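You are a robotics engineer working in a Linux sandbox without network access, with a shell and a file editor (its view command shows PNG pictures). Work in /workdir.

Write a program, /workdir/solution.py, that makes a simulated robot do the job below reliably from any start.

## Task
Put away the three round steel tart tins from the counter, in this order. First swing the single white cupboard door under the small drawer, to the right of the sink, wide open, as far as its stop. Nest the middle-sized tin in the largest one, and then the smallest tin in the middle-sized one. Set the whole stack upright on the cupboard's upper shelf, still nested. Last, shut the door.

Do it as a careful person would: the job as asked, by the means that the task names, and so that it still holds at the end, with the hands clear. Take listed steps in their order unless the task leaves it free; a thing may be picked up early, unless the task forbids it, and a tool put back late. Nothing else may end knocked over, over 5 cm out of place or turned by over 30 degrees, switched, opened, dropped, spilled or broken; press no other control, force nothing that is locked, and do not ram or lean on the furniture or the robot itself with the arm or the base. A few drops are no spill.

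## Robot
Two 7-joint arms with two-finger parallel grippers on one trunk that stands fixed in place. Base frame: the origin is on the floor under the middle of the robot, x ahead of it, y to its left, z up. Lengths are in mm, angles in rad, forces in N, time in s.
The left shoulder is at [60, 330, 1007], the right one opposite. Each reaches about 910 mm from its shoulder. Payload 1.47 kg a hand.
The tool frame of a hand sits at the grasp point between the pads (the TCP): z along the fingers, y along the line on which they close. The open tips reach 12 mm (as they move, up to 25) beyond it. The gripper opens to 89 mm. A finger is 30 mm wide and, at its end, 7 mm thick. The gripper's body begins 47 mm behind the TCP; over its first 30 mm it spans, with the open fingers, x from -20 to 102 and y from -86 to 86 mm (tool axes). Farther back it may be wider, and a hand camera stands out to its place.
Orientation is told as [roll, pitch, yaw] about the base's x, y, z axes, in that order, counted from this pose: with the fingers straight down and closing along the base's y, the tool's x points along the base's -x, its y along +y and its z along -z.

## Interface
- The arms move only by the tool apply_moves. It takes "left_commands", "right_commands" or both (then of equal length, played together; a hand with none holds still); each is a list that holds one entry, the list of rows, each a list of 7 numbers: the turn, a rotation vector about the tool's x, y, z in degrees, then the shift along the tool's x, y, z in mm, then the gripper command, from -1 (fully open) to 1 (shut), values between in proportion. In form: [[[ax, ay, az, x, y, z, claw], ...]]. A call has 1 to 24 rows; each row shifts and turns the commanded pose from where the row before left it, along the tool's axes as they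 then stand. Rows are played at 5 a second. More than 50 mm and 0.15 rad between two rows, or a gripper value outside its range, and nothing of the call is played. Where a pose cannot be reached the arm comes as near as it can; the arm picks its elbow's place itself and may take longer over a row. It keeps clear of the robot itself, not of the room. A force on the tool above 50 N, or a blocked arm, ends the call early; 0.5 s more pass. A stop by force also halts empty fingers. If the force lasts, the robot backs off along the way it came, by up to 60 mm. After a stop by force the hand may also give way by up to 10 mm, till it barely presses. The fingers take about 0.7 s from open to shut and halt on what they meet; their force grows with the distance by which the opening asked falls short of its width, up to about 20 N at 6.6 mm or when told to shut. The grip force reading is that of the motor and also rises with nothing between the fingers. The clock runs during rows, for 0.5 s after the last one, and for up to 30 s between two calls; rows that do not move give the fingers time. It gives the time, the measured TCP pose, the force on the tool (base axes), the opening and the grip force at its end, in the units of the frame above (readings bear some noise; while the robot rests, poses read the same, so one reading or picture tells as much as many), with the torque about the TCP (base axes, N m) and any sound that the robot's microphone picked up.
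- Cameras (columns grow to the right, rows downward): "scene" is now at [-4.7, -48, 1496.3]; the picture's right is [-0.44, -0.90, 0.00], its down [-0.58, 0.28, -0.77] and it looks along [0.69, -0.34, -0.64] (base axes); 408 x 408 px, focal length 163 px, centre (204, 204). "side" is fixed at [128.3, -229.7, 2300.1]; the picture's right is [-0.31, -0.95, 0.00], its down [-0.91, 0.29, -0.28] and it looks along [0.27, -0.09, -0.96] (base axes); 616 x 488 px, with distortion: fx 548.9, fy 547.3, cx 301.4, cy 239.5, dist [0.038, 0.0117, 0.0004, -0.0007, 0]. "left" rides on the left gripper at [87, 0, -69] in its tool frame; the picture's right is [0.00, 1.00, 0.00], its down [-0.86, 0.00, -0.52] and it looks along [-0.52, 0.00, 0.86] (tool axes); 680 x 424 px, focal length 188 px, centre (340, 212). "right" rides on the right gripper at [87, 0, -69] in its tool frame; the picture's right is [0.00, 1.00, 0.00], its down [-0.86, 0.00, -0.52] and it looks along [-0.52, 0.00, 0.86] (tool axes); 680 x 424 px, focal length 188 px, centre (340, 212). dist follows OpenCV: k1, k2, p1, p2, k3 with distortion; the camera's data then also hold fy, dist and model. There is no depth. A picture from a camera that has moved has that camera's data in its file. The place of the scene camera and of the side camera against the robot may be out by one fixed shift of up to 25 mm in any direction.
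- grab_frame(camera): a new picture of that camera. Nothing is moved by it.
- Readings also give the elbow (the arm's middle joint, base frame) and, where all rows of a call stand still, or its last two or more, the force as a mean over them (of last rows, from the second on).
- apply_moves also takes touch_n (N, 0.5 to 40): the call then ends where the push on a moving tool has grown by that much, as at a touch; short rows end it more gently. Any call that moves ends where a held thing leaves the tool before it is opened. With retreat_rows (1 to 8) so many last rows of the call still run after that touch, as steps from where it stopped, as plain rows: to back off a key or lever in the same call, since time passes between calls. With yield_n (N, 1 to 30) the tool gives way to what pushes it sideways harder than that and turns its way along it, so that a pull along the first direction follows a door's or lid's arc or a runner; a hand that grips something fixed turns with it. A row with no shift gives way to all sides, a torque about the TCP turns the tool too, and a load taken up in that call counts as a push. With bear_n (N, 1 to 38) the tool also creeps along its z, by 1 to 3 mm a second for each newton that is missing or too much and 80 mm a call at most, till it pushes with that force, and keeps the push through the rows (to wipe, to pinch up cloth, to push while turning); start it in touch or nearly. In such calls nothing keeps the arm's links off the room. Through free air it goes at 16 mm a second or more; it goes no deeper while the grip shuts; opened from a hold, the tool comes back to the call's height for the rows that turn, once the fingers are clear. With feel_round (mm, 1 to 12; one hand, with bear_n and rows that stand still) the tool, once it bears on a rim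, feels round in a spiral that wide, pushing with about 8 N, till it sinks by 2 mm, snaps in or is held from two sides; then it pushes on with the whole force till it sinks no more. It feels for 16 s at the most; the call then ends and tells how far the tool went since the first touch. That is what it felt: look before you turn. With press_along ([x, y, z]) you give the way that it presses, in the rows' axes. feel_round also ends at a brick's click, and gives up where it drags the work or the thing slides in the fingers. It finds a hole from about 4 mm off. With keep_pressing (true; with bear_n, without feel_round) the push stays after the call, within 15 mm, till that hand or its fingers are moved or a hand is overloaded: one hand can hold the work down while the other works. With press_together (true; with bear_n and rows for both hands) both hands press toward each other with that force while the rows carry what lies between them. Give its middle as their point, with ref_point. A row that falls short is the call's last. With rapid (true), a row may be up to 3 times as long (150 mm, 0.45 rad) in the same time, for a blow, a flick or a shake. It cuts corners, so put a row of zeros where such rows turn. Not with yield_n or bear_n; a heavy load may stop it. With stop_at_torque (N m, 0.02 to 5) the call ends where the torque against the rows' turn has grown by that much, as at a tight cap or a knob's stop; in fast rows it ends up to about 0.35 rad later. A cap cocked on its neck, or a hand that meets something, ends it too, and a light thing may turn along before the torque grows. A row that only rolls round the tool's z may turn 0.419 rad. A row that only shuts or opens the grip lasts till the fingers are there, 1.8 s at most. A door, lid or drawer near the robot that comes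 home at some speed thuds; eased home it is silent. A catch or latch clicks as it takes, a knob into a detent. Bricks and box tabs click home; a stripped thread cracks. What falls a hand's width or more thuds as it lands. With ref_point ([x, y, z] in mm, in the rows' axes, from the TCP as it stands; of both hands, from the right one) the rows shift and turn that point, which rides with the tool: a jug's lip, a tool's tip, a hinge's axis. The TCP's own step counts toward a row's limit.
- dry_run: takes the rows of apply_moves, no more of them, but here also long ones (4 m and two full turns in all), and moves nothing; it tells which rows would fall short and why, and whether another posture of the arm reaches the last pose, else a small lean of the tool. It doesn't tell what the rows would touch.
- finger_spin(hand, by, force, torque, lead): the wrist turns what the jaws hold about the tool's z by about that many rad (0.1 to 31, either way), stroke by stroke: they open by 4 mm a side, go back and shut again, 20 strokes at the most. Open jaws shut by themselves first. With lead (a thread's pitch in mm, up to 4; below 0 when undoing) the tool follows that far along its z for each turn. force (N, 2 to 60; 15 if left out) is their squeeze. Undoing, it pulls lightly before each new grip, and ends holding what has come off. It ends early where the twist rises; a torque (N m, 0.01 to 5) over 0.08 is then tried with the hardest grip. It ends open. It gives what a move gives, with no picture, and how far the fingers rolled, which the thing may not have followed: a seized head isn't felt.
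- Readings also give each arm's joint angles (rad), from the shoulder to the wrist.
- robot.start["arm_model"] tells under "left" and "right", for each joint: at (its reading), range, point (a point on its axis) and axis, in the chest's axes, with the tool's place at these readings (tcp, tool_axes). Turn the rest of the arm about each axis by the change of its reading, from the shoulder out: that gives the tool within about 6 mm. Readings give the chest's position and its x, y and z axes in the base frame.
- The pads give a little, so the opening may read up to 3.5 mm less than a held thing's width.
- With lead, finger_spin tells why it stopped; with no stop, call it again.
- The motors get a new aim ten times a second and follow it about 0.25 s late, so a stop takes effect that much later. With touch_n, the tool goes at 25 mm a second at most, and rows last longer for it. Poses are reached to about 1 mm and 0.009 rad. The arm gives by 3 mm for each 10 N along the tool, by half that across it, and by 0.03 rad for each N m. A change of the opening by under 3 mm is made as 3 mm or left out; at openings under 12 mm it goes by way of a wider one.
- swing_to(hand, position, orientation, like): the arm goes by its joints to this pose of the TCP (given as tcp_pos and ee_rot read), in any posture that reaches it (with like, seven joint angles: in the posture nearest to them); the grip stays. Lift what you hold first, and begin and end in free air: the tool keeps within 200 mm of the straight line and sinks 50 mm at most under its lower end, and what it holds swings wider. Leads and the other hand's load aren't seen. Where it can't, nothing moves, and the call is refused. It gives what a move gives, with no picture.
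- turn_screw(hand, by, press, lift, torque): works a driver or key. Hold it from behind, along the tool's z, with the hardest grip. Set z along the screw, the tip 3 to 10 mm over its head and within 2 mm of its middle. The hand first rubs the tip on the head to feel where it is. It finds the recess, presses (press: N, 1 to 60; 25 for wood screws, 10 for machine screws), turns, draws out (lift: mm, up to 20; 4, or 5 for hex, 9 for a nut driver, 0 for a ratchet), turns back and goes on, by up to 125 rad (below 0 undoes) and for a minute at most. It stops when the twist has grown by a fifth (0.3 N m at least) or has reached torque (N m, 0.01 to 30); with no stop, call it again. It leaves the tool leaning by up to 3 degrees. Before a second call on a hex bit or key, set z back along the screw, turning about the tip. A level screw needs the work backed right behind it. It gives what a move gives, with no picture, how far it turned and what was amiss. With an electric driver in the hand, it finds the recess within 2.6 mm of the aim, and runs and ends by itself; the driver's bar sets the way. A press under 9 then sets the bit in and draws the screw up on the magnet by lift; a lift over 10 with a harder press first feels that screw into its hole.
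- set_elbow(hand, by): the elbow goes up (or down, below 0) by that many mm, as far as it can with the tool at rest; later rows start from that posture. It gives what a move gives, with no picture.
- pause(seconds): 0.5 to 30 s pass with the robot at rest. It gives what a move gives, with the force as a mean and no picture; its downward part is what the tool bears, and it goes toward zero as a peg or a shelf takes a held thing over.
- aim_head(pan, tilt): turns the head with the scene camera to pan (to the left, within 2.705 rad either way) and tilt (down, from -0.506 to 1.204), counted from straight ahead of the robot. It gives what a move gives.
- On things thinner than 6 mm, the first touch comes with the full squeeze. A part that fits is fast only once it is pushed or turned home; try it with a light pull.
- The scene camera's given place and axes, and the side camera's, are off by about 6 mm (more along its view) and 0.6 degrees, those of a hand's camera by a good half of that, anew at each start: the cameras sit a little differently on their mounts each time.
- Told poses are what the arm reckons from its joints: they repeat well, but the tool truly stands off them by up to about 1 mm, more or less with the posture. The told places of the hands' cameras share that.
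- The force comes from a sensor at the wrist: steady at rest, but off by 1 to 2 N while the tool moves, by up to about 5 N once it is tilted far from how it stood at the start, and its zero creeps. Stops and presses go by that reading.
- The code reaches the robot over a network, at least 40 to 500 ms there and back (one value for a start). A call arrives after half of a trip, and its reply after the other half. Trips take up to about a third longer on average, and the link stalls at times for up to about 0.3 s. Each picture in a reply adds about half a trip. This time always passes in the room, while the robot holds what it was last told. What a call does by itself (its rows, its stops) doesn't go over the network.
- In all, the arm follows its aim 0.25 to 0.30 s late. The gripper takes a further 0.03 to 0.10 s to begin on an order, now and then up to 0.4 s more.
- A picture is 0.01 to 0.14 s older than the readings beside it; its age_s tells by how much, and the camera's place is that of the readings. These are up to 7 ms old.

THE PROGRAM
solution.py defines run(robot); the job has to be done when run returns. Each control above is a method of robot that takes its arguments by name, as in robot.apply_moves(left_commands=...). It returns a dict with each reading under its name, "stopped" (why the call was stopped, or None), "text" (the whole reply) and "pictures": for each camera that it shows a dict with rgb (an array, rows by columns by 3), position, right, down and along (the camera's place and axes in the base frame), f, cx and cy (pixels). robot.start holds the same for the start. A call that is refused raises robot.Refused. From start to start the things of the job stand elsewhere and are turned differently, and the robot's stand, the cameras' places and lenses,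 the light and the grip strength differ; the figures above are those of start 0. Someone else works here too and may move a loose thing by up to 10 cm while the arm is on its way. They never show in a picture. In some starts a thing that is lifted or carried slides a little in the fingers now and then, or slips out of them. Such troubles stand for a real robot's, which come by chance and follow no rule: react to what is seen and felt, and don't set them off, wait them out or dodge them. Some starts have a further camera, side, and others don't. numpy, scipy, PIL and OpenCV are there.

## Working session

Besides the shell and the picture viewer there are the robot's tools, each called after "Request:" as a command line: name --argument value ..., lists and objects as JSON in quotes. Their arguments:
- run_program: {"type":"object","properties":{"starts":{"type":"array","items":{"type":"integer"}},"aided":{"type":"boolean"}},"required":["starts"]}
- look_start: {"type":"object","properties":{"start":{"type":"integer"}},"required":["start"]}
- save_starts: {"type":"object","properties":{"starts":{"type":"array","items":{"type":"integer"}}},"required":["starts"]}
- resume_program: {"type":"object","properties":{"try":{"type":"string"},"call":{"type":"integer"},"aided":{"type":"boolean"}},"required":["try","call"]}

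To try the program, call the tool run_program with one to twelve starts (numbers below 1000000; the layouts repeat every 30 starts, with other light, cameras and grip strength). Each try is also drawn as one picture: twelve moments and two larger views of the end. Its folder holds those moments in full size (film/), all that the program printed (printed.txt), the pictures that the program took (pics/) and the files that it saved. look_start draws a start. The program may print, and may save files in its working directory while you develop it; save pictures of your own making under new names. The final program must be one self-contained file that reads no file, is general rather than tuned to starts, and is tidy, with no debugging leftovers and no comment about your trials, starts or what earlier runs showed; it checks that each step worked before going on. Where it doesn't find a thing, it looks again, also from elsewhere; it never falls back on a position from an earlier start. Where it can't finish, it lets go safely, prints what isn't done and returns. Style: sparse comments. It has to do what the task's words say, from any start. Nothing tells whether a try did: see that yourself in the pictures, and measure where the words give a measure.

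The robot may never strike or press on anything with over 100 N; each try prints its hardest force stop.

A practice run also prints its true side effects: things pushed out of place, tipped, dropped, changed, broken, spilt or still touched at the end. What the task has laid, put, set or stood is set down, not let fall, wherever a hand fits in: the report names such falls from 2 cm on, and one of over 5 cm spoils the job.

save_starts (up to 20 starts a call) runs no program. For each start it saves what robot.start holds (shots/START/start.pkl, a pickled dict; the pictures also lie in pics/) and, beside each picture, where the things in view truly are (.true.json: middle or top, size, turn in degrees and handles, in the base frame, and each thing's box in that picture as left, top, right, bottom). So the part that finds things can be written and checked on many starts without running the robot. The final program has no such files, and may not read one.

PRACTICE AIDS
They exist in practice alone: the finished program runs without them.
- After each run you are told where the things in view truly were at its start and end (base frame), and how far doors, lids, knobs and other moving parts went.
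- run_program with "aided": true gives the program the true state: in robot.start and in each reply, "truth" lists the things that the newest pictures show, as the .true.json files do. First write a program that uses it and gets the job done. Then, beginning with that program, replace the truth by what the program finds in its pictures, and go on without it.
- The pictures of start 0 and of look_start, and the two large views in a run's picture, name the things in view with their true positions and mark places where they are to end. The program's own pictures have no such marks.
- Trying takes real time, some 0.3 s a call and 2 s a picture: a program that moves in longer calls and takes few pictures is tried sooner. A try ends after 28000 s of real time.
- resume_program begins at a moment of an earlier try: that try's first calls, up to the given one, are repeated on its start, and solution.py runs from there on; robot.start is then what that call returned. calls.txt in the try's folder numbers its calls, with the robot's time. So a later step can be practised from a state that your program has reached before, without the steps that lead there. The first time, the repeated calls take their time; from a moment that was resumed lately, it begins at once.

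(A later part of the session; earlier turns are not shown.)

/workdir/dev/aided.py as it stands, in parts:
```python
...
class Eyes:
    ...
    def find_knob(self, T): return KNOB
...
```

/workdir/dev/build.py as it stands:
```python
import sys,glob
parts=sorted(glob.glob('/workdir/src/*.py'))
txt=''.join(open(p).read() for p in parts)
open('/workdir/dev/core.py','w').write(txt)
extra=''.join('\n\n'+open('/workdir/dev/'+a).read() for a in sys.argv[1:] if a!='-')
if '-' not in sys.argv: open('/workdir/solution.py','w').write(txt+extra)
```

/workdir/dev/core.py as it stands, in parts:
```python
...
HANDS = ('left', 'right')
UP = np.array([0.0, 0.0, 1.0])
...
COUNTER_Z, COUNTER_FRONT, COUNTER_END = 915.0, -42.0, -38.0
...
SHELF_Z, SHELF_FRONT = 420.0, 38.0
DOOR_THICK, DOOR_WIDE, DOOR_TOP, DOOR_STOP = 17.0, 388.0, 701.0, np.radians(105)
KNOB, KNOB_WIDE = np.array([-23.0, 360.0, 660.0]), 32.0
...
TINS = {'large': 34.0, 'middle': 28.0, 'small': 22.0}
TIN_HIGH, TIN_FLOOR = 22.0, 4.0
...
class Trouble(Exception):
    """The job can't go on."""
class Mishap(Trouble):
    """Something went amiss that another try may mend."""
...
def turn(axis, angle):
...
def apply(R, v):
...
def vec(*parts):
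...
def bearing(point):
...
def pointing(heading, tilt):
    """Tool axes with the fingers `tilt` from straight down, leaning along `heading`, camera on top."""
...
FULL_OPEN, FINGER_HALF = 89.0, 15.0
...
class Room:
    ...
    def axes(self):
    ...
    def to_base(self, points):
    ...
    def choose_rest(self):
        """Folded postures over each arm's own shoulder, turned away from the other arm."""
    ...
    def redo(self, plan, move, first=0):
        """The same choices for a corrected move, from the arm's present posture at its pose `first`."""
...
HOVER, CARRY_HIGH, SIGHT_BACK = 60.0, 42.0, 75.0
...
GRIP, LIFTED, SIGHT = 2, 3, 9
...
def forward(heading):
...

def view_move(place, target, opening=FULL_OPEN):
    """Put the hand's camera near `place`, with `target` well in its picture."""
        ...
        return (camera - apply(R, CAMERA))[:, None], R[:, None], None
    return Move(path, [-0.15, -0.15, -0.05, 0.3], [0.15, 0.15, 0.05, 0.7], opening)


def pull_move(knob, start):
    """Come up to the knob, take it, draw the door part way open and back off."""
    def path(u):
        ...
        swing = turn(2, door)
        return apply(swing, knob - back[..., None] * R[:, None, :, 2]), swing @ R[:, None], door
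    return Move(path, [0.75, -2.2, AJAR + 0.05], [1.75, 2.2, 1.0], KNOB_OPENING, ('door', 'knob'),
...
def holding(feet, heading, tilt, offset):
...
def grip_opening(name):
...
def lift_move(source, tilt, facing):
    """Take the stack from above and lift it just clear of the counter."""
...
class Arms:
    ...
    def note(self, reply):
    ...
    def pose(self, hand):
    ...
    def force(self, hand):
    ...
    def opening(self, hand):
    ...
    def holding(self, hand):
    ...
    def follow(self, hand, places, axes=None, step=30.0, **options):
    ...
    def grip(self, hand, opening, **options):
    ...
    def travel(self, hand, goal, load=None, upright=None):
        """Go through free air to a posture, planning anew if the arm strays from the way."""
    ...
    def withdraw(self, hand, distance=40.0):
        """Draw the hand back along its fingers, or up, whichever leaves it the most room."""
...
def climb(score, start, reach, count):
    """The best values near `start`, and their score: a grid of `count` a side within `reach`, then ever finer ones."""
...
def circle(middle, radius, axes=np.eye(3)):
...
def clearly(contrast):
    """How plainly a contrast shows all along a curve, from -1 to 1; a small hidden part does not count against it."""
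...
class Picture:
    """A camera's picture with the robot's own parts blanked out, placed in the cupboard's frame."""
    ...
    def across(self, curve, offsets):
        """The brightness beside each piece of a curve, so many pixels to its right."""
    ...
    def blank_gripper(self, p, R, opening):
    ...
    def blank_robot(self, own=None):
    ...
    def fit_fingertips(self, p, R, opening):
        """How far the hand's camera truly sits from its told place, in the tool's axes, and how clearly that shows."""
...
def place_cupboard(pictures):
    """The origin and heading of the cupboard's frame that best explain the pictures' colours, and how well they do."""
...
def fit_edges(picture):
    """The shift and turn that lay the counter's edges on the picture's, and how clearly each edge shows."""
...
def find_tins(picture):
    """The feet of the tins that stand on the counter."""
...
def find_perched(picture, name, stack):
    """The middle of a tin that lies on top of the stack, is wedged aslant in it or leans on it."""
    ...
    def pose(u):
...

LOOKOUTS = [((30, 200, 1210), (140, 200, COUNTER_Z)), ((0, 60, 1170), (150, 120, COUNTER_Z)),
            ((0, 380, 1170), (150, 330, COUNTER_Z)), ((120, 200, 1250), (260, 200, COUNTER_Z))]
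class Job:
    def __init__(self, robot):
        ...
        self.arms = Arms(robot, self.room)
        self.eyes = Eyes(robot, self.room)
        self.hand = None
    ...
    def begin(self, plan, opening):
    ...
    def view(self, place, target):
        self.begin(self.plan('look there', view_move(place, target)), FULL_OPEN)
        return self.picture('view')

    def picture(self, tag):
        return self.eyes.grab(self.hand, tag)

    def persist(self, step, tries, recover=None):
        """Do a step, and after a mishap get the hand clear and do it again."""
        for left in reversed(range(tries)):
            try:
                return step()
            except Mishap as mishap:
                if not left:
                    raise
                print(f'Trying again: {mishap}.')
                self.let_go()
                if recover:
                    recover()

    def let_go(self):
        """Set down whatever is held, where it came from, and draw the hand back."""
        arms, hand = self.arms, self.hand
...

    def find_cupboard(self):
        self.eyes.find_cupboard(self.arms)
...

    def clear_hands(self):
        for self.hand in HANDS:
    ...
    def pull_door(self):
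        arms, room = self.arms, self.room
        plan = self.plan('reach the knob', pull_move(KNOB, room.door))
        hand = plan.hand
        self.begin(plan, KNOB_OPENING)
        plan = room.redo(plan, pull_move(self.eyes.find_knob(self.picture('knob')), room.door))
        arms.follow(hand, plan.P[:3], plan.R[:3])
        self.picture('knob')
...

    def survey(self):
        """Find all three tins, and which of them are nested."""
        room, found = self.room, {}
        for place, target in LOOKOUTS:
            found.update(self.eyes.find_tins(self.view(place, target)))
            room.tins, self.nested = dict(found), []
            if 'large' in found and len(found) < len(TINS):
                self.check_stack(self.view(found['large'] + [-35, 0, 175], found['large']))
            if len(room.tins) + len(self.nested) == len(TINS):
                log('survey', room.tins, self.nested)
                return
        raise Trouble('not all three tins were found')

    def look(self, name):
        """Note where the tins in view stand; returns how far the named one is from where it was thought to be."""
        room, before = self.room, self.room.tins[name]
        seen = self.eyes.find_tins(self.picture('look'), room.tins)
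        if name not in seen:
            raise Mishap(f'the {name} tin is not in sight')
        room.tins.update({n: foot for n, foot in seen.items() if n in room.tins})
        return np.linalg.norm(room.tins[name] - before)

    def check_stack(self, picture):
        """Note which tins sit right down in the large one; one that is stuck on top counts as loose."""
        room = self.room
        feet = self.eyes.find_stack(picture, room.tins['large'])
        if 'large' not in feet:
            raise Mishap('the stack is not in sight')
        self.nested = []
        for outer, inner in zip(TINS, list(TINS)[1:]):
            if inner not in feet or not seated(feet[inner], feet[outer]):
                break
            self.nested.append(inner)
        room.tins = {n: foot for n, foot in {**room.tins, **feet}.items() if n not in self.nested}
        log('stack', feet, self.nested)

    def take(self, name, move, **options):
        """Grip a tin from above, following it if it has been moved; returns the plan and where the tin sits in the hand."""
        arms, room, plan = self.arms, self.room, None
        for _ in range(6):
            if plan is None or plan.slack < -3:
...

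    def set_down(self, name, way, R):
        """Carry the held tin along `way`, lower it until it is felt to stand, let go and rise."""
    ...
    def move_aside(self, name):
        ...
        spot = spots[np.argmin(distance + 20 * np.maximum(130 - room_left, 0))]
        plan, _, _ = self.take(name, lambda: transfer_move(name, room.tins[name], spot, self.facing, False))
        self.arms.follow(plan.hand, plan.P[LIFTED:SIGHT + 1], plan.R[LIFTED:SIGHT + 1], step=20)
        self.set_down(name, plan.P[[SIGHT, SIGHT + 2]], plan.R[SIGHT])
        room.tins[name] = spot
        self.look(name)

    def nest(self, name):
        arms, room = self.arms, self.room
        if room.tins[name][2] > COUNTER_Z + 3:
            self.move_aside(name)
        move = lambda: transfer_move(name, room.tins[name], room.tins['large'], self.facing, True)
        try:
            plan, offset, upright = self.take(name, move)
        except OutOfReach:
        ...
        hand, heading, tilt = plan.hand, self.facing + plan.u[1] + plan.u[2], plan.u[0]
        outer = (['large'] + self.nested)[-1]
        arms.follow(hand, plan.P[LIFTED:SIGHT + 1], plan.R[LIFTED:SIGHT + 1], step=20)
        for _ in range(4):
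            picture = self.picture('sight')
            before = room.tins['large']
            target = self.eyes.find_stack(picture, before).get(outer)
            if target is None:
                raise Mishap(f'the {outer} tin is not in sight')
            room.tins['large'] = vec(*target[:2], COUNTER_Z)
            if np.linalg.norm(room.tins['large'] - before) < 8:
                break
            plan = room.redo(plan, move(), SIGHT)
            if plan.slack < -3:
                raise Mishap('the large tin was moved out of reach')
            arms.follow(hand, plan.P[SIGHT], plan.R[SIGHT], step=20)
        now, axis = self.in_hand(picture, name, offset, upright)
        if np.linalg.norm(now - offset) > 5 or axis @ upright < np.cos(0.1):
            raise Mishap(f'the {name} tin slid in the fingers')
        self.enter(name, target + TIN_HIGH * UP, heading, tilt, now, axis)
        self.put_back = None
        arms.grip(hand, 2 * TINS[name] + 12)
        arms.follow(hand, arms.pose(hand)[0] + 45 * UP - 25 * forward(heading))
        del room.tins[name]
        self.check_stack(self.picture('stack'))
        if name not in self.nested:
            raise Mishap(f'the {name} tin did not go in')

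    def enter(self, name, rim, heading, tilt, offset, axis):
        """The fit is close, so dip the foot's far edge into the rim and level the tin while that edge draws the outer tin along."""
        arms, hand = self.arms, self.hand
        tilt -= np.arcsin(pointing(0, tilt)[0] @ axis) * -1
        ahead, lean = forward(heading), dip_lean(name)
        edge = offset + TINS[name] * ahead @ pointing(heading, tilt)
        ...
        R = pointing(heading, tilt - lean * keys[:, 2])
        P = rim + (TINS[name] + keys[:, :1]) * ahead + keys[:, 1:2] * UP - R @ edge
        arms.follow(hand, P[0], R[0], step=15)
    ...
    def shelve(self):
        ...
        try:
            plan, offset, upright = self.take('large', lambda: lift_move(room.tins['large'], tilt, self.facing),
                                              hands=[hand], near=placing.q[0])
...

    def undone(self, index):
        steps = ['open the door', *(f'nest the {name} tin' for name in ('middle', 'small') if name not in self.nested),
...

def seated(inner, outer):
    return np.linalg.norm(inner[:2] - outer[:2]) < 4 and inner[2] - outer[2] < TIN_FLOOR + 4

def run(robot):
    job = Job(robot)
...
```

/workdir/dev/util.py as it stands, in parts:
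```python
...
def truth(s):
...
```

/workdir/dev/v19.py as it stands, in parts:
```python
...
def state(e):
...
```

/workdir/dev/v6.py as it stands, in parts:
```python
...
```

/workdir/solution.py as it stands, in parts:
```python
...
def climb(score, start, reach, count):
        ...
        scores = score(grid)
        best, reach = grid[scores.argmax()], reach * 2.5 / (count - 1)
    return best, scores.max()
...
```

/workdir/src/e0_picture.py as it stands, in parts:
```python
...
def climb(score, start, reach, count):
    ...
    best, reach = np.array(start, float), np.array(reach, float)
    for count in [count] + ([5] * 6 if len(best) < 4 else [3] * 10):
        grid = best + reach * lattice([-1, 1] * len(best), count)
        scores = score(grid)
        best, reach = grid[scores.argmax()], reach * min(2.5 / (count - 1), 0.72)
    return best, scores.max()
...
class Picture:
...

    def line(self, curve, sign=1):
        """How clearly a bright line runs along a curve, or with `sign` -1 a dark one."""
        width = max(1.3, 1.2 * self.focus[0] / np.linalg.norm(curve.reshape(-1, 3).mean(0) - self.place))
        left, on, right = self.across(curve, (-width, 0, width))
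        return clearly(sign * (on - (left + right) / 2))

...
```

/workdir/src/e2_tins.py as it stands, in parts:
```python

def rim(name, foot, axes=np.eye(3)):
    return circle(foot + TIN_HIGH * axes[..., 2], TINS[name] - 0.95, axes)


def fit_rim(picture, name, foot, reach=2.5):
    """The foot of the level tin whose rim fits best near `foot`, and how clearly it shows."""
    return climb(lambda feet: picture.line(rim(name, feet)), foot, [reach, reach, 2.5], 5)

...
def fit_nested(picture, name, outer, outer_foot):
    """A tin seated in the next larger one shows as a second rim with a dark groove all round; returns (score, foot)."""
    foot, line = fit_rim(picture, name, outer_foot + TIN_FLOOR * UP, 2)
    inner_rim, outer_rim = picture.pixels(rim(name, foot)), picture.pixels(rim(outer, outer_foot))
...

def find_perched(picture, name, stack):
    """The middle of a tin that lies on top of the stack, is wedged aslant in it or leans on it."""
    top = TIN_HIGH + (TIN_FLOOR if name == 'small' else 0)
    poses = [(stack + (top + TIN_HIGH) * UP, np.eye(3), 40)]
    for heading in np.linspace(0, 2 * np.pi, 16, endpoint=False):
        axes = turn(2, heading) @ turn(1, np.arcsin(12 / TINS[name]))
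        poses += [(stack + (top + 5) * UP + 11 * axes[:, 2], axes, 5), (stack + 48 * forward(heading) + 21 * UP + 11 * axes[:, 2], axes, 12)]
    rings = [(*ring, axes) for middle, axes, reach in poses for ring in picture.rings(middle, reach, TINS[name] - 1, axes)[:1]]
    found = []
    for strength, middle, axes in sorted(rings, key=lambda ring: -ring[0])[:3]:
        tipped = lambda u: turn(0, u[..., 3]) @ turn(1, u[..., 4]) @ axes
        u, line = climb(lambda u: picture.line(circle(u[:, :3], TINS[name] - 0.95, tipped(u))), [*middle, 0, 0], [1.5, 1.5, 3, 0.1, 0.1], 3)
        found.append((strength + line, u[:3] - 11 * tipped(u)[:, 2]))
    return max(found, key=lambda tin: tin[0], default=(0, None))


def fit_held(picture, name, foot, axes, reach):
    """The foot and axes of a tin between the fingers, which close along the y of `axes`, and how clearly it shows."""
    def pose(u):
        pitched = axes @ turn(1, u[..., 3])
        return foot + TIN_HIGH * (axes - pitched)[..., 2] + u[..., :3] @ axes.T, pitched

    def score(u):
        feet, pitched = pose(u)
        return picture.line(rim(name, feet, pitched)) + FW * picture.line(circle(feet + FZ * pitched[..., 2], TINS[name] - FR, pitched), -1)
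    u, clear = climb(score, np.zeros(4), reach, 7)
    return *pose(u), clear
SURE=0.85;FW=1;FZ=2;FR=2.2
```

```bash
cd /workdir && export OMP_NUM_THREADS=1 && cat > dev/v23.py <<'EOF'
from v22 import *
def fit(picture,name,foot,axes,kind):
    top = foot + TIN_HIGH * axes[:, 2]
    sight = (top - picture.place) / np.linalg.norm(top - picture.place)
    ways = np.array([np.cross(sight, axes[:, 1]), axes[:, 1], sight])
    def score(u):
        if kind=='ridge': return picture.line(circle(top + u @ ways, TINS[name] - 0.95, axes))
        C=circle(top + u @ ways, TINS[name] - 0.95, axes)
        w=1.9
        a,b,c=picture.across(C,(-w,0,w))
        if kind=='min': return clearly((b-np.maximum(a,c)).clip(-.1))
        if kind=='soft': return clearly((b-(a+c)/2)/3)*2
        if kind=='softmin': return clearly((b-np.maximum(a,c)).clip(-.1)/3)*2
        if kind=='mix': return clearly((b-np.maximum(a,c)).clip(0)/2)+0.5*clearly((b-(a+c)/2))
    shift, line = climb(score, np.zeros(3), [7, 5, 9], 13)
    return foot+shift@ways,line
PP=[(full(a),full(b)) for a,b,n in pairs]
for kind in ('ridge','min','soft','softmin','mix'):
    rows=[]
    for (a,b,n),Ps in zip(pairs,PP):
        r=[]
        for e,P in zip((a,b),Ps):
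            ax=tinaxes(e); f,s=fit(P,n,e['tins'][n]+[1,-1,1.5],ax,kind); p=toolpose(e)[0]
            r.append([*((f-e['tins'][n])@ax),s,*((f-p)@ax),*((e['tins'][n]-p)@ax)])
        rows.append(r)
    rows=np.array(rows); d=rows[:,1]-rows[:,0]; still=np.linalg.norm(d[:,7:],axis=1)<2.2
    print(kind,'abs',rows.mean((0,1))[:3].round(1),rows.std((0,1))[:3].round(1),'still',still.sum(),d[still,4:7].mean(0).round(2),d[still,4:7].std(0).round(2),np.abs(d[still,4:7]).max(0).round(1),'min',rows[...,3].min().round(2))
    for i in np.flatnonzero(~still|(np.linalg.norm(d[:,4:7],axis=1)>2.2)): print('    ',pairs[i][1]['id'],'seen',d[i,4:7].round(1),'true',d[i,7:].round(1))
EOF
./py dev/v23.py
```

```text
ridge abs [-0.6 -0.1  0.1] [0.8 0.8 1.2] still 42 [0.08 0.09 0.32] [0.45 0.49 1.3 ] [1.  1.1 5.9] min 0.55
     017s19#16 seen [-0.7 -1.1  2.7] true [ 0.1 -0.1  0.5]
     018s3#9 seen [ 1.2 -0.1 -2.8] true [ 1.5  0.  -2.2]
     018s3#16 seen [0.4 0.2 2.2] true [0.9 1.5 0.3]
     019s11#16 seen [-0.5 -0.6  5.9] true [0.8 0.3 0.8]
     020s22#6 seen [ 1.   0.9 -1.8] true [ 0.5  0.6 -0.4]
     020s22#68 seen [ 0.9 -0.1 -2.3] true [ 1.   0.3 -4.4]
     020s6#12 seen [ 0.2 -0.8  2.4] true [0.3 1.6 0.8]
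min abs [-1.  0.  2.] [1.  1.  2.6] still 42 [-0.34  0.16  2.05] [0.84 0.8  3.37] [3.8 2.8 8.8] min 0.11
     017s19#9 seen [ 0.4 -0.8 -4.4] true [ 0.   0.3 -0.1]
     017s19#16 seen [-0.7  0.2  8.3] true [ 0.1 -0.1  0.5]
     017s2#9 seen [-0.6  0.   4.2] true [ 0.3 -0.   0. ]
     017s2#16 seen [-1.4  0.2  5.1] true [-0.8 -0.1  0.4]
     018s13#14 seen [-0.6  0.2  4.4] true [-1.1  0.8 -0.1]
     018s13#22 seen [-0.9  0.2  7. ] true [ 0.1  0.9 -0.8]
     018s18#9 seen [-2.3  2.2  6. ] true [-0.6  0.4 -0.3]
     018s27#9 seen [-3.8  0.4  5.6] true [-0.1  0.2 -0.7]
     018s27#16 seen [-0.9  0.8  4.4] true [-0.4  0.4 -0.4]
     018s3#9 seen [ 2.1 -1.7 -7.6] true [ 1.5  0.  -2.2]
     018s3#16 seen [ 0.5 -1.7 -6.7] true [0.9 1.5 0.3]
     018s8#14 seen [-0.9  0.7  5.6] true [-0.5 -0.3  0. ]
     019s11#16 seen [-0.5  0.   6.4] true [0.8 0.3 0.8]
     020s22#6 seen [0.1 1.1 8.8] true [ 0.5  0.6 -0.4]
     020s22#37 seen [-0.5  0.3  8.3] true [ 1.  -0.2 -0.7]
     020s22#68 seen [ 0.7 -0.6 -1.3] true [ 1.   0.3 -4.4]
     020s6#75 seen [-1.4 -2.8  8.5] true [-0.  -0.5  0. ]
soft abs [-0.6 -0.1  0.1] [0.8 0.8 1.1] still 42 [0.08 0.08 0.27] [0.44 0.46 1.12] [1.3 1.  5.4] min 0.49
     018s3#9 seen [ 1.2 -0.2 -2.7] true [ 1.5  0.  -2.2]
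     019s11#16 seen [-0.4 -0.6  5.4] true [0.8 0.3 0.8]
     020s22#68 seen [ 0.8 -0.3 -2.2] true [ 1.   0.3 -4.4]
softmin abs [-0.9  0.   1.4] [0.9 1.  2.6] still 42 [-0.16  0.08  1.44] [0.63 0.78 3.46] [2.1 2.7 9.1] min 0.11
     017s19#9 seen [ 0.3 -0.7 -5.4] true [ 0.   0.3 -0.1]
     017s19#16 seen [-0.8  0.1  8. ] true [ 0.1 -0.1  0.5]
     017s2#16 seen [-1.4  0.1  5. ] true [-0.8 -0.1  0.4]
     018s13#14 seen [-0.4  1.   2.1] true [-1.1  0.8 -0.1]
     018s13#22 seen [-0.9  0.2  7.2] true [ 0.1  0.9 -0.8]
     018s18#9 seen [-2.1  1.9  5.3] true [-0.6  0.4 -0.3]
     018s27#16 seen [-1.2 -0.6  8.1] true [-0.4  0.4 -0.4]
     018s3#9 seen [ 2.2 -1.6 -7.7] true [ 1.5  0.  -2.2]
     018s3#16 seen [ 1.  -1.5 -8. ] true [0.9 1.5 0.3]
     018s7#16 seen [ 0.2  0.5 -3.6] true [-1.1 -0.3  0.2]
     019s11#16 seen [-0.4  0.1  6.5] true [0.8 0.3 0.8]
     019s22#17 seen [-0.1  0.6  4.9] true [1.5 0.6 0.5]
     020s22#6 seen [0.1 1.  9.1] true [ 0.5  0.6 -0.4]
     020s22#68 seen [ 0.7 -0.7 -1.3] true [ 1.   0.3 -4.4]
     020s6#75 seen [-1.6 -2.7  7.8] true [-0.  -0.5  0. ]
mix abs [-0.8 -0.1  0.7] [0.8 0.8 1. ] still 42 [0.01 0.06 0.31] [0.4  0.45 1.06] [1.3 1.  5.2] min 0.39
     018s18#9 seen [-1.3  1.   1.7] true [-0.6  0.4 -0.3]
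     018s3#9 seen [ 1.1 -0.3 -1.9] true [ 1.5  0.  -2.2]
     019s11#16 seen [-0.1 -0.6  5.2] true [0.8 0.3 0.8]
     020s22#68 seen [ 0.8 -0.6 -2.2] true [ 1.   0.3 -4.4]
```

```bash
cd /workdir && export OMP_NUM_THREADS=1 && cat > dev/v24.py <<'EOF'
from v19 import *
R=collections.defaultdict(list); t0=time.time(); c=0
for e in A:
    if e['tag'] not in ('stack','view','look') or 'large' not in e['tins']: continue
    P=full(e); f=e['tins']['large']; d=np.linalg.norm(f-P.place)
    if e['tag'] in('view','look') and (d>230 or np.linalg.norm(f[:2]-toolpose(e)[0][:2])>110): continue
    st=state(e); c+=1
    if 'perched' not in st.values() and c%4: continue
    for n in ('middle','small'):
        s,m=find_perched(P,n,f+[1,-1,0]); other_='small' if n=='middle' else 'middle'
        err=np.linalg.norm(m-11*UP-e['tins'][n]) if m is not None and n in e['tins'] else 99
        R[n,st[n],st[other_]].append((s,err,e['id']+e['tag']))
for k in sorted(R):
    v=np.array([r[:2] for r in R[k]]); print(k,len(v),*[np.percentile(v,q,axis=0).round(2) for q in (0,10,50,90,100)],R[k][v[:,0].argmin()][2],R[k][v[:,0].argmax()][2],R[k][v[:,1].argmax()][2])
print(time.time()-t0,sum(map(len,R.values())))
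print({t['now'] for s in os.listdir('shots') for t in truth(s) if t['name']=='pan cabinet door'})
EOF
./py dev/v24.py
```

```text
('middle', 'away', 'away') 2 [ 0.65 75.96] [ 0.7 77.6] [ 0.91 84.13] [ 1.12 90.65] [ 1.17 92.29] 020s22#48look 018s8#12look 018s8#12look
('middle', 'nested', 'away') 6 [1.24 3.35] [1.39 3.36] [1.66 3.78] [ 1.72 12.67] [ 1.75 21.5 ] 018s13#20look 018s3#11stack 018s13#20look
('middle', 'nested', 'nested') 28 [1.32 1.84] [1.41 3.25] [ 1.49 12.7 ] [ 1.77 17.05] [ 1.81 19.68] 018s3#21look 020s6#77stack 020s6#20look
('middle', 'nested', 'perched') 25 [1.01 1.88] [1.21 3.26] [1.44 6.82] [ 1.64 19.68] [ 1.68 24.21] 020s6#55look 020s6#66look 020s6#17look
('middle', 'perched', 'away') 24 [1.   0.53] [1.05 0.97] [1.25 3.63] [ 1.44 11.5 ] [ 1.47 19.74] 020s22#7stack 020s22#30look 020s22#60look
('small', 'away', 'away') 2 [  0.67 143.73] [  0.69 154.5 ] [  0.77 197.58] [  0.85 240.66] [  0.87 251.44] 020s22#48look 018s8#12look 020s22#48look
('small', 'away', 'nested') 6 [ 0.93 73.57] [ 0.94 85.72] [  1.07 135.73] [  1.36 254.78] [  1.62 270.05] 018s13#16stack 018s13#20look 020s22#14look
('small', 'away', 'perched') 24 [  0.7  242.99] [  0.75 246.47] [  0.84 257.31] [  1.01 280.65] [  1.08 288.14] 020s22#59look 020s22#61look 020s22#27view
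('small', 'nested', 'nested') 28 [1.41 3.14] [1.46 3.95] [1.69 5.55] [ 1.8  20.52] [ 1.84 21.58] 018s7#20look 019s22#22look 018s13#27look
('small', 'perched', 'nested') 25 [1.22 0.67] [1.27 1.07] [1.43 2.15] [1.52 5.19] [ 1.6  10.66] 020s22#76stack 020s6#31stack 020s6#68look
35.25157594680786 170
{0.0}
```

```bash
cd /workdir && export OMP_NUM_THREADS=1 && python3 - <<'EOF'
p='src/e2_tins.py'; s=open(p).read()
a=s.index("def find_perched")
s=s[:a]+'''def find_perched(picture, name, stack):
    """Where to grip a tin that lies on top of the stack, is wedged aslant in it or leans on it: a foot that keeps the fingers off the stack."""
    top = TIN_HIGH + TIN_FLOOR * (name == 'small')
    poses = [(stack + (top + 11) * UP, np.eye(3), 40)]
    for heading in np.linspace(0, 2 * np.pi, 16, endpoint=False):
        axes = turn(2, heading) @ turn(1, np.arcsin(12 / TINS[name]))
        poses += [(stack + (top + 5) * UP, axes, 4), (stack + 48 * forward(heading) + 21 * UP, axes, 12)]
    rings = [(*ring, axes) for middle, axes, reach in poses
             for ring in picture.rings(middle + 11 * axes[:, 2], reach, TINS[name] - 1, axes)[:1]]
    best, found = SURE, None
    for strength, middle, axes in sorted(rings, key=lambda ring: -ring[0])[:6]:
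        foot, line = fit_rim(picture, name, middle - TIN_HIGH * axes[:, 2], axes)
        if strength + line > best:
            best, found = strength + line, np.maximum(foot + 11 * (axes[:, 2] - UP), [-np.inf, -np.inf, stack[2] + top - 7])
    return found


def find_held(picture, name, foot, axes):
    """The foot of a tin between the fingers, near where it is thought to be; the tin is then blanked out of the picture."""
    sight = foot + TIN_HIGH * axes[:, 2] - picture.place
    sight /= np.linalg.norm(sight)
    ways = np.array([np.cross(sight, axes[:, 1]), axes[:, 1], sight])
    shift, line = climb(lambda u: picture.line(rim(name, foot + u @ ways, axes)), np.zeros(3), [7, 5, 9], 13)
    foot = foot + shift @ ways
    picture.blank(np.vstack([circle(foot + high * axes[:, 2], TINS[name] + 2, axes) for high in (0, TIN_HIGH + 8)]))
    return foot if line > 0.35 else None
'''
s=s.replace('''def fit_rim(picture, name, foot, reach=2.5):
    """The foot of the level tin whose rim fits best near `foot`, and how clearly it shows."""
    return climb(lambda feet: picture.line(rim(name, feet)), foot, [reach, reach, 2.5], 5)''','''def fit_rim(picture, name, foot, axes=np.eye(3)):
    """The foot of the tin whose rim fits best near `foot`, and how clearly it shows."""
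    return climb(lambda feet: picture.line(rim(name, feet, axes)), foot, [2.2] * 3, 5)''').replace("TIN_FLOOR * UP, 2)","TIN_FLOOR * UP)")
s=s.replace("\n\ndef rim(","\n\nSURE = 0.85\n\n\ndef rim(",1)
open(p,'w').write(s)
p='src/e0_picture.py'; s=open(p).read()
s=s.replace('''    for count in [count] + ([5] * 6 if len(best) < 4 else [3] * 10):''','''    for count in [count] + [5] * 6:''').replace("reach * min(2.5 / (count - 1), 0.72)","reach * 2.5 / (count - 1)")
s=s.replace('''    def line(self, curve, sign=1):
        """How clearly a bright line runs along a curve, or with `sign` -1 a dark one."""''','''    def line(self, curve):
        """How clearly a bright line runs along a curve."""''').replace("clearly(sign * (on - (left + right) / 2))","clearly(on - (left + right) / 2)")
open(p,'w').write(s)
EOF
./py dev/build.py - && cat > dev/v24.py <<'EOF'
from v19 import *
R=collections.defaultdict(list); t0=time.time()
for e in A:
    if e['tag'] not in ('stack','view') or 'large' not in e['tins']: continue
    P=full(e); f=e['tins']['large']; d=np.linalg.norm(f-P.place)
    if d>230: continue
    st=state(e)
    if 'perched' not in st.values(): continue
    S=find_stack(P,f); g=S.get('large',f)
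    for n in ('middle','small'):
        m=find_perched(P,n,g)
        print(e['id'],e['tag'],n,st[n],e['tilts'].get(n),list(S),np.linalg.norm(g-f).round(),None if m is None else (m-e['tins'].get(n,0)).round(1)) if st[n]=='perched' or (m is not None and n not in S) else 0
EOF
./py dev/v24.py
```

```text
020s22#7 stack middle perched 24 ['large'] 1.0 [ 0.7  1.3 -0.1]
020s22#9 view middle perched 24 ['large'] 0.0 [0.2 0.7 1.2]
020s22#25 stack middle perched 0 ['large'] 1.0 [0.3 0.8 0.1]
020s22#27 view middle perched 0 ['large'] 12.0 [-0.5  0.6 -0.7]
020s22#38 stack middle perched 0 [] 0.0 [ 0.3  0.7 -0. ]
020s22#40 view middle perched 0 ['large'] 31.0 [-0.6 -0.1  0.3]
020s22#40 view small away 0 ['large'] 31.0 [ -13.5 -262.7   27.4]
020s22#51 stack middle perched 23 ['large'] 2.0 [1.4 1.4 2.2]
020s22#53 view middle perched 23 ['large'] 0.0 [-1.  -0.1 -1. ]
020s22#76 stack small perched 34 ['large', 'middle'] 1.0 [-0.6  1.7 -1. ]
020s22#78 view small perched 34 ['large', 'middle'] 1.0 [-1.6 -0.2  0.5]
020s6#13 stack small perched 36 ['large', 'middle'] 2.0 [-0.8 -1.  -1. ]
020s6#15 view small perched 36 ['large', 'middle'] 2.0 [-0.2 -1.1 -1. ]
020s6#31 stack small perched 0 ['large', 'middle'] 0.0 [-0.2 -0.9  0.6]
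020s6#33 view small perched 0 ['large', 'middle'] 0.0 [-0.7 -1.   1.1]
020s6#50 stack middle nested 0 ['large'] 6.0 [ 1.3  4.  18.1]
020s6#50 stack small perched 0 ['large'] 6.0 [-0.5 -0.2 -1.5]
020s6#52 view small perched 0 ['large', 'middle'] 2.0 [ 0.1 -1.7  1.3]
020s6#63 stack small perched 31 ['large', 'middle'] 2.0 [-0.4 -1.5  3.6]
020s6#65 view small perched 31 ['large', 'middle'] 5.0 [ 0.1 -4.6  2.2]
```

```bash
cd /workdir && export OMP_NUM_THREADS=1 && cp -r src src_bak_aided && python3 - <<'EOF'
p='src/e2_tins.py'; s=open(p).read()
a=s.index("def find_perched")
s=s[:a]+'''def find_perched(picture, name, stack):
    """A tin that lies on the stack, is wedged aslant in it or leans on it, as (score, foot).

    The foot is given so high that fingers which go for it stay above the stack.
    """
    top = TIN_HIGH + TIN_FLOOR * (name == 'small')
    poses = [(stack + (top + 11) * UP, np.eye(3), 40)]
    for heading in np.linspace(0, 2 * np.pi, 16, endpoint=False):
        axes = turn(2, heading) @ turn(1, np.arcsin(12 / TINS[name]))
        poses += [(stack + (top + 5) * UP, axes, 4), (stack + 48 * forward(heading) + 21 * UP, axes, 12)]
    rings = [(*ring, axes) for middle, axes, reach in poses
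             for ring in picture.rings(middle + 11 * axes[:, 2], reach, TINS[name] - 1, axes)[:1]]
    found = [(0, None)]
    for strength, middle, axes in sorted(rings, key=lambda ring: -ring[0])[:6]:
        foot, line = fit_rim(picture, name, middle - TIN_HIGH * axes[:, 2], axes)
        foot += 11 * (axes[:, 2] - UP)
        found.append((strength + line, vec(*foot[:2], max(foot[2], stack[2] + top - 7))))
    return max(found, key=lambda tin: tin[0])


def find_held(picture, names, foot, axes):
    """The foot of a tin, or of nested tins, between the fingers and near `foot`; they are then blanked out of the picture."""
    sight = foot + TIN_HIGH * axes[:, 2] - picture.place
    sight /= np.linalg.norm(sight)
    ways = np.array([np.cross(sight, axes[:, 1]), axes[:, 1], sight])

    def score(u):
        return np.mean([picture.line(rim(name, foot + u @ ways + k * TIN_FLOOR * axes[:, 2], axes)) for k, name in enumerate(names)], 0)
    shift, line = climb(score, np.zeros(3), [7, 5, 9], 13)
    foot = foot + shift @ ways
    picture.blank(np.vstack([circle(foot + high * axes[:, 2], TINS[names[0]] + 2, axes) for high in (0, TIN_HIGH)]))
    return foot if line > 0.3 else None


class Eyes:
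    """The cameras. A hand's camera is set right on its mount by where its own fingertips show."""

    def __init__(self, robot, room, arms):
        self.robot, self.room, self.arms = robot, room, arms
        self.fits = {hand: [] for hand in HANDS}

    def grab(self, camera, reply=None):
        picture = Picture((reply or self.robot.grab_frame(camera=camera))['pictures'][camera], self.room)
        if camera in HANDS:
            (p, R), opening, fits = self.arms.pose(camera), self.arms.opening(camera), self.fits[camera]
            if self.arms.asked[camera] > 0:
                fits.append(picture.fit_fingertips(p, R, opening))
            best = max(score for _, score in fits)
            if best > 0.3:
                picture.position += self.room.axes @ R @ np.median([shift for shift, score in fits if score > 0.8 * best], 0)
            picture.blank_gripper(p, R, opening)
        return picture

    def find_cupboard(self):
        """Place the cupboard roughly, looking round with the head if the first pictures leave doubt."""
        room, pictures = self.room, []

        def add(camera, reply=None):
            pictures.append(self.grab(camera, reply))
            pictures[-1].blank_robot(camera)
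        for camera in ('scene', *HANDS):
            add(camera, self.robot.start)
        for pan in (None, 0.0, 0.9, -0.9, 1.8, -1.8):
            if pan is not None:
                self.arms.note(self.robot.aim_head(pan=pan, tilt=0.8))
                add('scene')
            origin, heading, quality = place_cupboard(pictures)
            log('coarse', origin, np.degrees(heading), quality)
            if quality > 0.5:
                room.origin, room.heading = origin, heading
                return
        raise Trouble('the counter by the sink was not found')

    def refine_cupboard(self, picture):
        shift, swing, (front, end, sink_end, sink_front) = fit_edges(picture)
        log('edges', shift, np.degrees(swing), front, end, sink_end, sink_front)
        if min(front + sink_front - 0.15, end, sink_end) < 0.3:
            return False
        self.room.origin, self.room.heading = self.room.to_base(shift), self.room.heading + swing
        log('frame', self.room.origin, np.degrees(self.room.heading))
        return True
'''
open(p,'w').write(s)

p='src/c_moves.py'; s=open(p).read()
s=s.replace("[0.15, 0.15, 0.05, 0.7], opening)","[0.15, 0.15, 0.05, 0.7], FULL_OPEN, (), lambda u: 15 * (u[:, :2] ** 2).sum(1))").replace("def view_move(place, target, opening=FULL_OPEN):","def view_move(place, target):")
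s=s.replace("def pull_move(knob, start):","def pull_move(start):").replace("apply(swing, knob - back","apply(swing, KNOB - back")
open(p,'w').write(s)

p='src/f_job.py'; s=open(p).read()
def rep(a,b,cnt=1):
    global s
    assert s.count(a)>=1,a
    s=s.replace(a,b)
def between_(a,b,new):
    global s
    i=s.index(a); j=s.index(b,i); s=s[:i]+new+s[j:]
rep("LOOKOUTS = [((30, 200, 1210), (140, 200, COUNTER_Z))","Held = namedtuple('Held', 'names offset axes seen')\nLOOKOUTS = [((10, 200, 1210), (140, 200, COUNTER_Z))")
rep("Eyes(robot, self.room)","Eyes(robot, self.room, self.arms)")
between_("        return self.picture('view')","    def let_go",'''        return self.picture('view')

    def picture(self, tag):
        return self.eyes.grab(self.hand)

    def persist(self, step, tries, recover=None):
        """Do a step, and after a mishap get the hand clear and do it again."""
        for attempt in range(tries):
            try:
                if attempt:
                    self.let_go()
                if attempt and recover:
                    recover()
                return step()
            except Mishap as mishap:
                if attempt == tries - 1:
                    raise
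                print(f'Trying again: {mishap}.')

''')
between_("    def find_cupboard","    def clear_hands",'''    def lookouts(self):
        """Pictures of the counter from above, from each place that an arm can reach."""
        for place, target in LOOKOUTS:
            try:
                yield self.view(place, target)
            except OutOfReach:
                continue

    def find_cupboard(self):
        self.eyes.find_cupboard()
        self.room.choose_rest()
        for picture in self.lookouts():
            if self.eyes.refine_cupboard(picture):
                self.room.tins = find_tins(picture)
                log('tins', self.room.tins)
                return
        raise Trouble("the counter's edges were not found")

''')
rep("pull_move(KNOB, room.door))\n","pull_move(room.door))\n")
rep("        plan = room.redo(plan, pull_move(self.eyes.find_knob(self.picture('knob')), room.door))\n","")
rep("        self.picture('knob')\n","")
between_("    def survey(self):","    def set_down",'''    def survey(self):
        """Find all three tins, and which of them are nested; one that is stuck on the stack is taken off."""
        room, found, close_up = self.room, {}, None
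        stack = room.tins.get('large')
        for picture in self.lookouts():
            found.update(find_tins(picture))
            stack, self.nested = found.get('large', stack), []
            room.tins = dict(found)
            if stack is not None and len(found) < len(TINS):
                room.tins = {n: foot for n, foot in found.items() if np.linalg.norm(foot - stack) > 50}
                room.tins['large'] = stack
                close_up = self.view(stack + [-35, 0, 175], stack)
                if not self.check_stack(close_up):
                    continue
            log('survey', room.tins, self.nested)
            if not self.missing():
                return
        perched = {n: find_perched(close_up, n, room.tins['large']) for n in self.missing() if close_up}
        name = max(perched, key=lambda n: perched[n][0], default=None)
        log('perched', perched)
        if name is None or perched[name][0] < SURE:
            raise Trouble('not all three tins were found')
        room.tins[name] = perched[name][1]
        self.move_aside(name)
        self.survey()

    def missing(self):
        return [name for name in TINS if name not in self.room.tins and name not in self.nested]

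    def look(self, name):
        """Note where the tins in view stand; returns how far the named one is from where it was thought to be."""
        tins, seen = self.room.tins, find_tins(self.picture('look'))
        if name not in seen:
            raise Mishap(f'the {name} tin is not in sight')
        shifts = {n: np.linalg.norm(foot - tins[n]) for n, foot in seen.items() if n in tins}
        tins.update({n: seen[n] for n in shifts if n == name or shifts[n] < 130})
        return shifts[name]

    def check_stack(self, picture):
        """Note where the large tin stands and which tins sit right down in it; returns whether it was seen."""
        feet = find_stack(picture, self.room.tins['large'])
        log('stack', feet)
        if feet:
            self.nested = list(feet)[1:]
            self.room.tins = {n: foot for n, foot in {**self.room.tins, **feet}.items() if n not in self.nested}
        return bool(feet)

    def take(self, name, move, **options):
        """Grip a tin from above, following it if it has been moved; returns the plan and how the tin sits in the hand."""
        arms, room, plan = self.arms, self.room, None
        perched = room.tins[name][2] > COUNTER_Z
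        for _ in range(1 if perched else 6):
            if plan is None or plan.slack < -3:
                plan = self.plan(f'take the {name} tin', move(), **options)
                self.begin(plan, grip_opening(name))
            hand = plan.hand
            for k, tolerance in enumerate((15, 6, 4)):
                if arms.attempt(hand, plan.P[k], plan.R[k], **({'touch_n': 3} if k == GRIP else {})):
                    break
                shift = 0 if perched else self.look(name)
                plan = room.redo(plan, move(), k)
                if shift > tolerance:
                    log('shifted', k, shift)
                    break
            else:
                width = arms.grip(hand, 0)
                log('width', width, arms.force(hand))
                if 1.7 * TINS[name] < width < 2 * TINS[name] + 3:
                    p, R = arms.pose(hand)
                    held = None if perched else self.gripped(name)
                    if held or perched:
                        self.put_back = lambda: self.set_down(name, [p + CARRY_HIGH * UP, p], R)
                        return plan, held
                arms.grip(hand, grip_opening(name))
            arms.follow(hand, vec(*arms.pose(hand)[0][:2], plan.P[0, 2]))
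        raise Mishap(f'the {name} tin could not be gripped')

    def gripped(self, name):
        """How a tin that still stands on the counter sits in the fingers: its foot and axes in the tool's axes."""
        p, R = self.arms.pose(self.hand)
        names = [name] + self.nested * (name == 'large')
        axes, foot = turn(2, bearing(R[:, 1]) - np.pi / 2), self.room.tins[name]
        foot = find_held(self.picture('gripped'), names, foot - (foot - p) @ axes[:, 1] * axes[:, 1], axes)
        return None if foot is None else Held(names, (vec(*foot[:2], COUNTER_Z) - p) @ R, R.T @ axes, (foot - p) @ R)

    def slide(self, picture, held):
        """How far the load has slid in the fingers since it was gripped, in the tool's axes."""
        p, R = self.arms.pose(self.hand)
        foot = find_held(picture, held.names, p + R @ held.seen, R @ held.axes)
        if foot is None or not self.arms.holding(self.hand):
            raise Mishap(f'the {held.names[0]} tin is no longer seen in the fingers')
        slide = np.minimum(foot - p - R @ held.seen, [np.inf, np.inf, 0])
        log('slide', foot - p - R @ held.seen)
        return slide @ R * (np.linalg.norm(slide) > 2)

''')
rep("plan, _, _ = self.take(","plan, _ = self.take(")
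rep('''        room.tins[name] = spot
        self.look(name)
''','''        room.tins[name] = spot
        self.look(name)
''')
between_("        if room.tins[name][2] > COUNTER_Z + 3:","        move = lambda","")
rep("plan, offset, upright = self.take(name, move)","plan, held = self.take(name, move)")
between_("        outer = (['large'] + self.nested)[-1]","    def enter(",'''        outer = (['large'] + self.nested)[-1]
        arms.follow(hand, plan.P[LIFTED:SIGHT + 1], plan.R[LIFTED:SIGHT + 1], step=20)
        for _ in range(4):
            picture, before = self.picture('sight'), room.tins['large']
            slide = self.slide(picture, held)
            target = find_stack(picture, before).get(outer)
            log('target', target)
            if target is None:
                raise Mishap(f'the {outer} tin is not in sight')
            room.tins['large'] = vec(*target[:2], COUNTER_Z)
            if np.linalg.norm(room.tins['large'] - before) < 8:
                break
            plan = room.redo(plan, move(), SIGHT)
            if plan.slack < -3:
                raise Mishap('the large tin was moved out of reach')
            arms.follow(hand, plan.P[SIGHT], plan.R[SIGHT], step=20)
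        if np.linalg.norm(slide) > 5:
            raise Mishap(f'the {name} tin slid in the fingers')
        self.enter(name, target + TIN_HIGH * UP, heading, tilt, held.offset + slide)
        self.put_back = None
        arms.grip(hand, 2 * TINS[name] + 12)
        arms.follow(hand, arms.pose(hand)[0] + 45 * UP - 25 * forward(heading))
        del room.tins[name]
        self.check_stack(self.picture('stack'))
        if name not in self.nested:
            raise Mishap(f'the {name} tin did not go in')

''')
rep("def enter(self, name, rim, heading, tilt, offset, axis):","def enter(self, name, mouth, heading, tilt, offset):")
rep("        tilt -= np.arcsin(pointing(0, tilt)[0] @ axis) * -1\n","")
rep("P = rim + (TINS","P = mouth + (TINS")
between_("            plan, offset, upright = self.take('large'","    def undone",'''            plan, held = self.take('large', lambda: lift_move(room.tins['large'], tilt, self.facing), hands=[hand], near=placing.q[0])
        except OutOfReach:
            self.move_aside('large')
            raise Mishap('the stack stood too far off')
        arms.follow(hand, plan.P[LIFTED], plan.R[LIFTED], step=12)
        if np.linalg.norm(self.slide(self.picture('lifted'), held)) > 5:
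            raise Mishap('the stack slid in the fingers')
        room.tins, put_down = {}, self.put_back
        carry = lambda q: arms.travel(hand, q, TINS['large'] + 2, held.axes[:, 2])
        self.put_back = lambda: (carry(plan.q[LIFTED]), put_down())
        carry(placing.q[0])
        offset = held.offset + self.slide(self.picture('arrived'), held)
        spot, R = vec(*placing.u[2:4], SHELF_Z), placing.R[-1]
        way = placing.P + spot - R @ offset - placing.P[-1]
        early = arms.attempt(hand, way[1:-1], R, step=15)
        felt = not early and arms.attempt(hand, way[-1] - 8 * UP, R, step=2, touch_n=2)
        log('set', early, bool(felt), arms.pose(hand)[0] - way[-1], arms.force(hand), 'posture error', room.joints[hand] - placing.q[-1])
        if arms.holding(hand) and not (felt and arms.pose(hand)[0][2] < way[-1, 2] + 12):
            raise Mishap('the shelf was not felt where it should be')
        self.put_back = None
        arms.grip(hand, FULL_OPEN)
        if arms.attempt(hand, way[0 if early else -2::-1], R, step=15):
            arms.withdraw(hand)
        self.check_shelf(spot)

    def check_shelf(self, spot):
        for place in (None, [-170, 0, 200], [-200, 60, 150], [-200, -60, 150]):
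            try:
                feet = find_stack(self.picture('shelf') if place is None else self.view(spot + place, spot), spot, 70)
            except OutOfReach:
                continue
            log('shelf', feet)
            if len(feet) == len(TINS) and feet['large'][0] > DOOR_THICK + TINS['large'] + 3:
                return
        raise Trouble('the nested stack is not seen on the shelf')

    def stow(self):
        if self.missing():
            self.survey()
        for name in ('middle', 'small'):
            if name not in self.nested:
                self.nest(name)
        self.shelve()

''')
between_("def seated(","def run(","")
open(p,'w').write(s)
EOF
cat > dev/logged.py <<'EOF'
import pickle, sys, time
def fmt(x):
    if isinstance(x, np.ndarray): return x.round(2 if np.abs(x).max() < 4 else 1).tolist()
    if isinstance(x, dict): return {k: fmt(v) for k, v in x.items()}
    if isinstance(x, tuple): return tuple(fmt(v) for v in x)
    if isinstance(x, (float, np.floating)): return round(float(x), 2)
    return x
LOG = []
def log(*a):
    with open('log.txt', 'a') as f: print(*[fmt(x) for x in a], file=f)
_print = print
def print(*a, **k):
    _print(*a, **k)
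    if 'file' not in k: log('>>>', *a)
_picture = Job.picture
def picture(self, tag):
    P = _picture(self, tag)
    with open('pics.pkl', 'ab') as f:
        pickle.dump(dict(tag=tag, camera=self.hand, pic=P.data, position=P.position, origin=self.room.origin, heading=self.room.heading, door=self.room.door,
            known=dict(self.room.tins), readings={k: v for k, v in self.arms.readings.items() if k not in ('pictures', 'truth', 'text')}), f)
    LOG.append(tag); log('  pic', len(LOG) - 1, tag, self.hand, 't', self.arms.readings['time_s'])
    return P
Job.picture = picture
EOF
./py dev/build.py logged.py && cat > dev/v25.py <<'EOF'
from v19 import *
from v22 import tinaxes
import core
for tag in ('gripped','lifted','arrived'):
    r=[]
    for e in A:
        if e['tag']==tag and heldname(e)=='large':
            P=full(e); ax=tinaxes(e); f=find_held(P,list(TINS),e['tins']['large']+[1,1,-1],ax)
            P=full(e); r.append([*(f-e['tins']['large']),np.mean([P.line(rim(n,f+4*k*UP,ax)) for k,n in enumerate(TINS)])])
    r=np.array(r); print(tag,len(r),r.mean(0).round(2),r.std(0).round(2),r.min(0).round(2),r.max(0).round(2))
R=collections.Counter()
for e in A:
    if e['tag'] not in ('view','look') or 'perched' in (state(e).values() if 'large' in e['tins'] else []): continue
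    F=find_tins(full(e))
    for n,f in F.items():
        ok=n in e['tins'] and np.linalg.norm(f-e['tins'][n])<9; R[e['tag'],ok]+=1
        if not ok: print('false',e['id'],e['tag'],n,f.round(),{k:v.round() for k,v in e['tins'].items()})
    for n,f in e['tins'].items():
        if n not in F and abs(f[2]-915)<2 and (e['tag']=='view' and full(e).place[2]>1150 or np.linalg.norm(f[:2]-toolpose(e)[0][:2])<30): print('missed',e['id'],e['tag'],n,f.round())
print(R)
EOF
./py dev/v25.py
```

```text
gripped 22 [ 0.53 -0.21 -0.2   0.75] [0.88 1.08 0.96 0.1 ] [-1.25 -2.28 -2.73  0.5 ] [1.86 2.13 2.2  0.9 ]
lifted 21 [ 0.62 -0.28  0.07  0.75] [1.09 0.88 0.95 0.1 ] [-1.39 -2.1  -2.93  0.49] [2.87 1.75 1.95 0.9 ]
arrived 21 [ 0.58  0.21 -0.47  0.58] [1.35 1.22 1.12 0.12] [-2.03 -1.76 -3.03  0.35] [2.73 1.99 1.38 0.84]
missed 018s7#1 view middle [ 47.  20. 915.]
missed 018s8#9 view small [ 98. 402. 915.]
missed 019s7#0 view middle [ 47.  20. 915.]
missed 019s7#1 view middle [ 47.  20. 915.]
Counter({('look', np.True_): 328, ('view', np.True_): 153})
```

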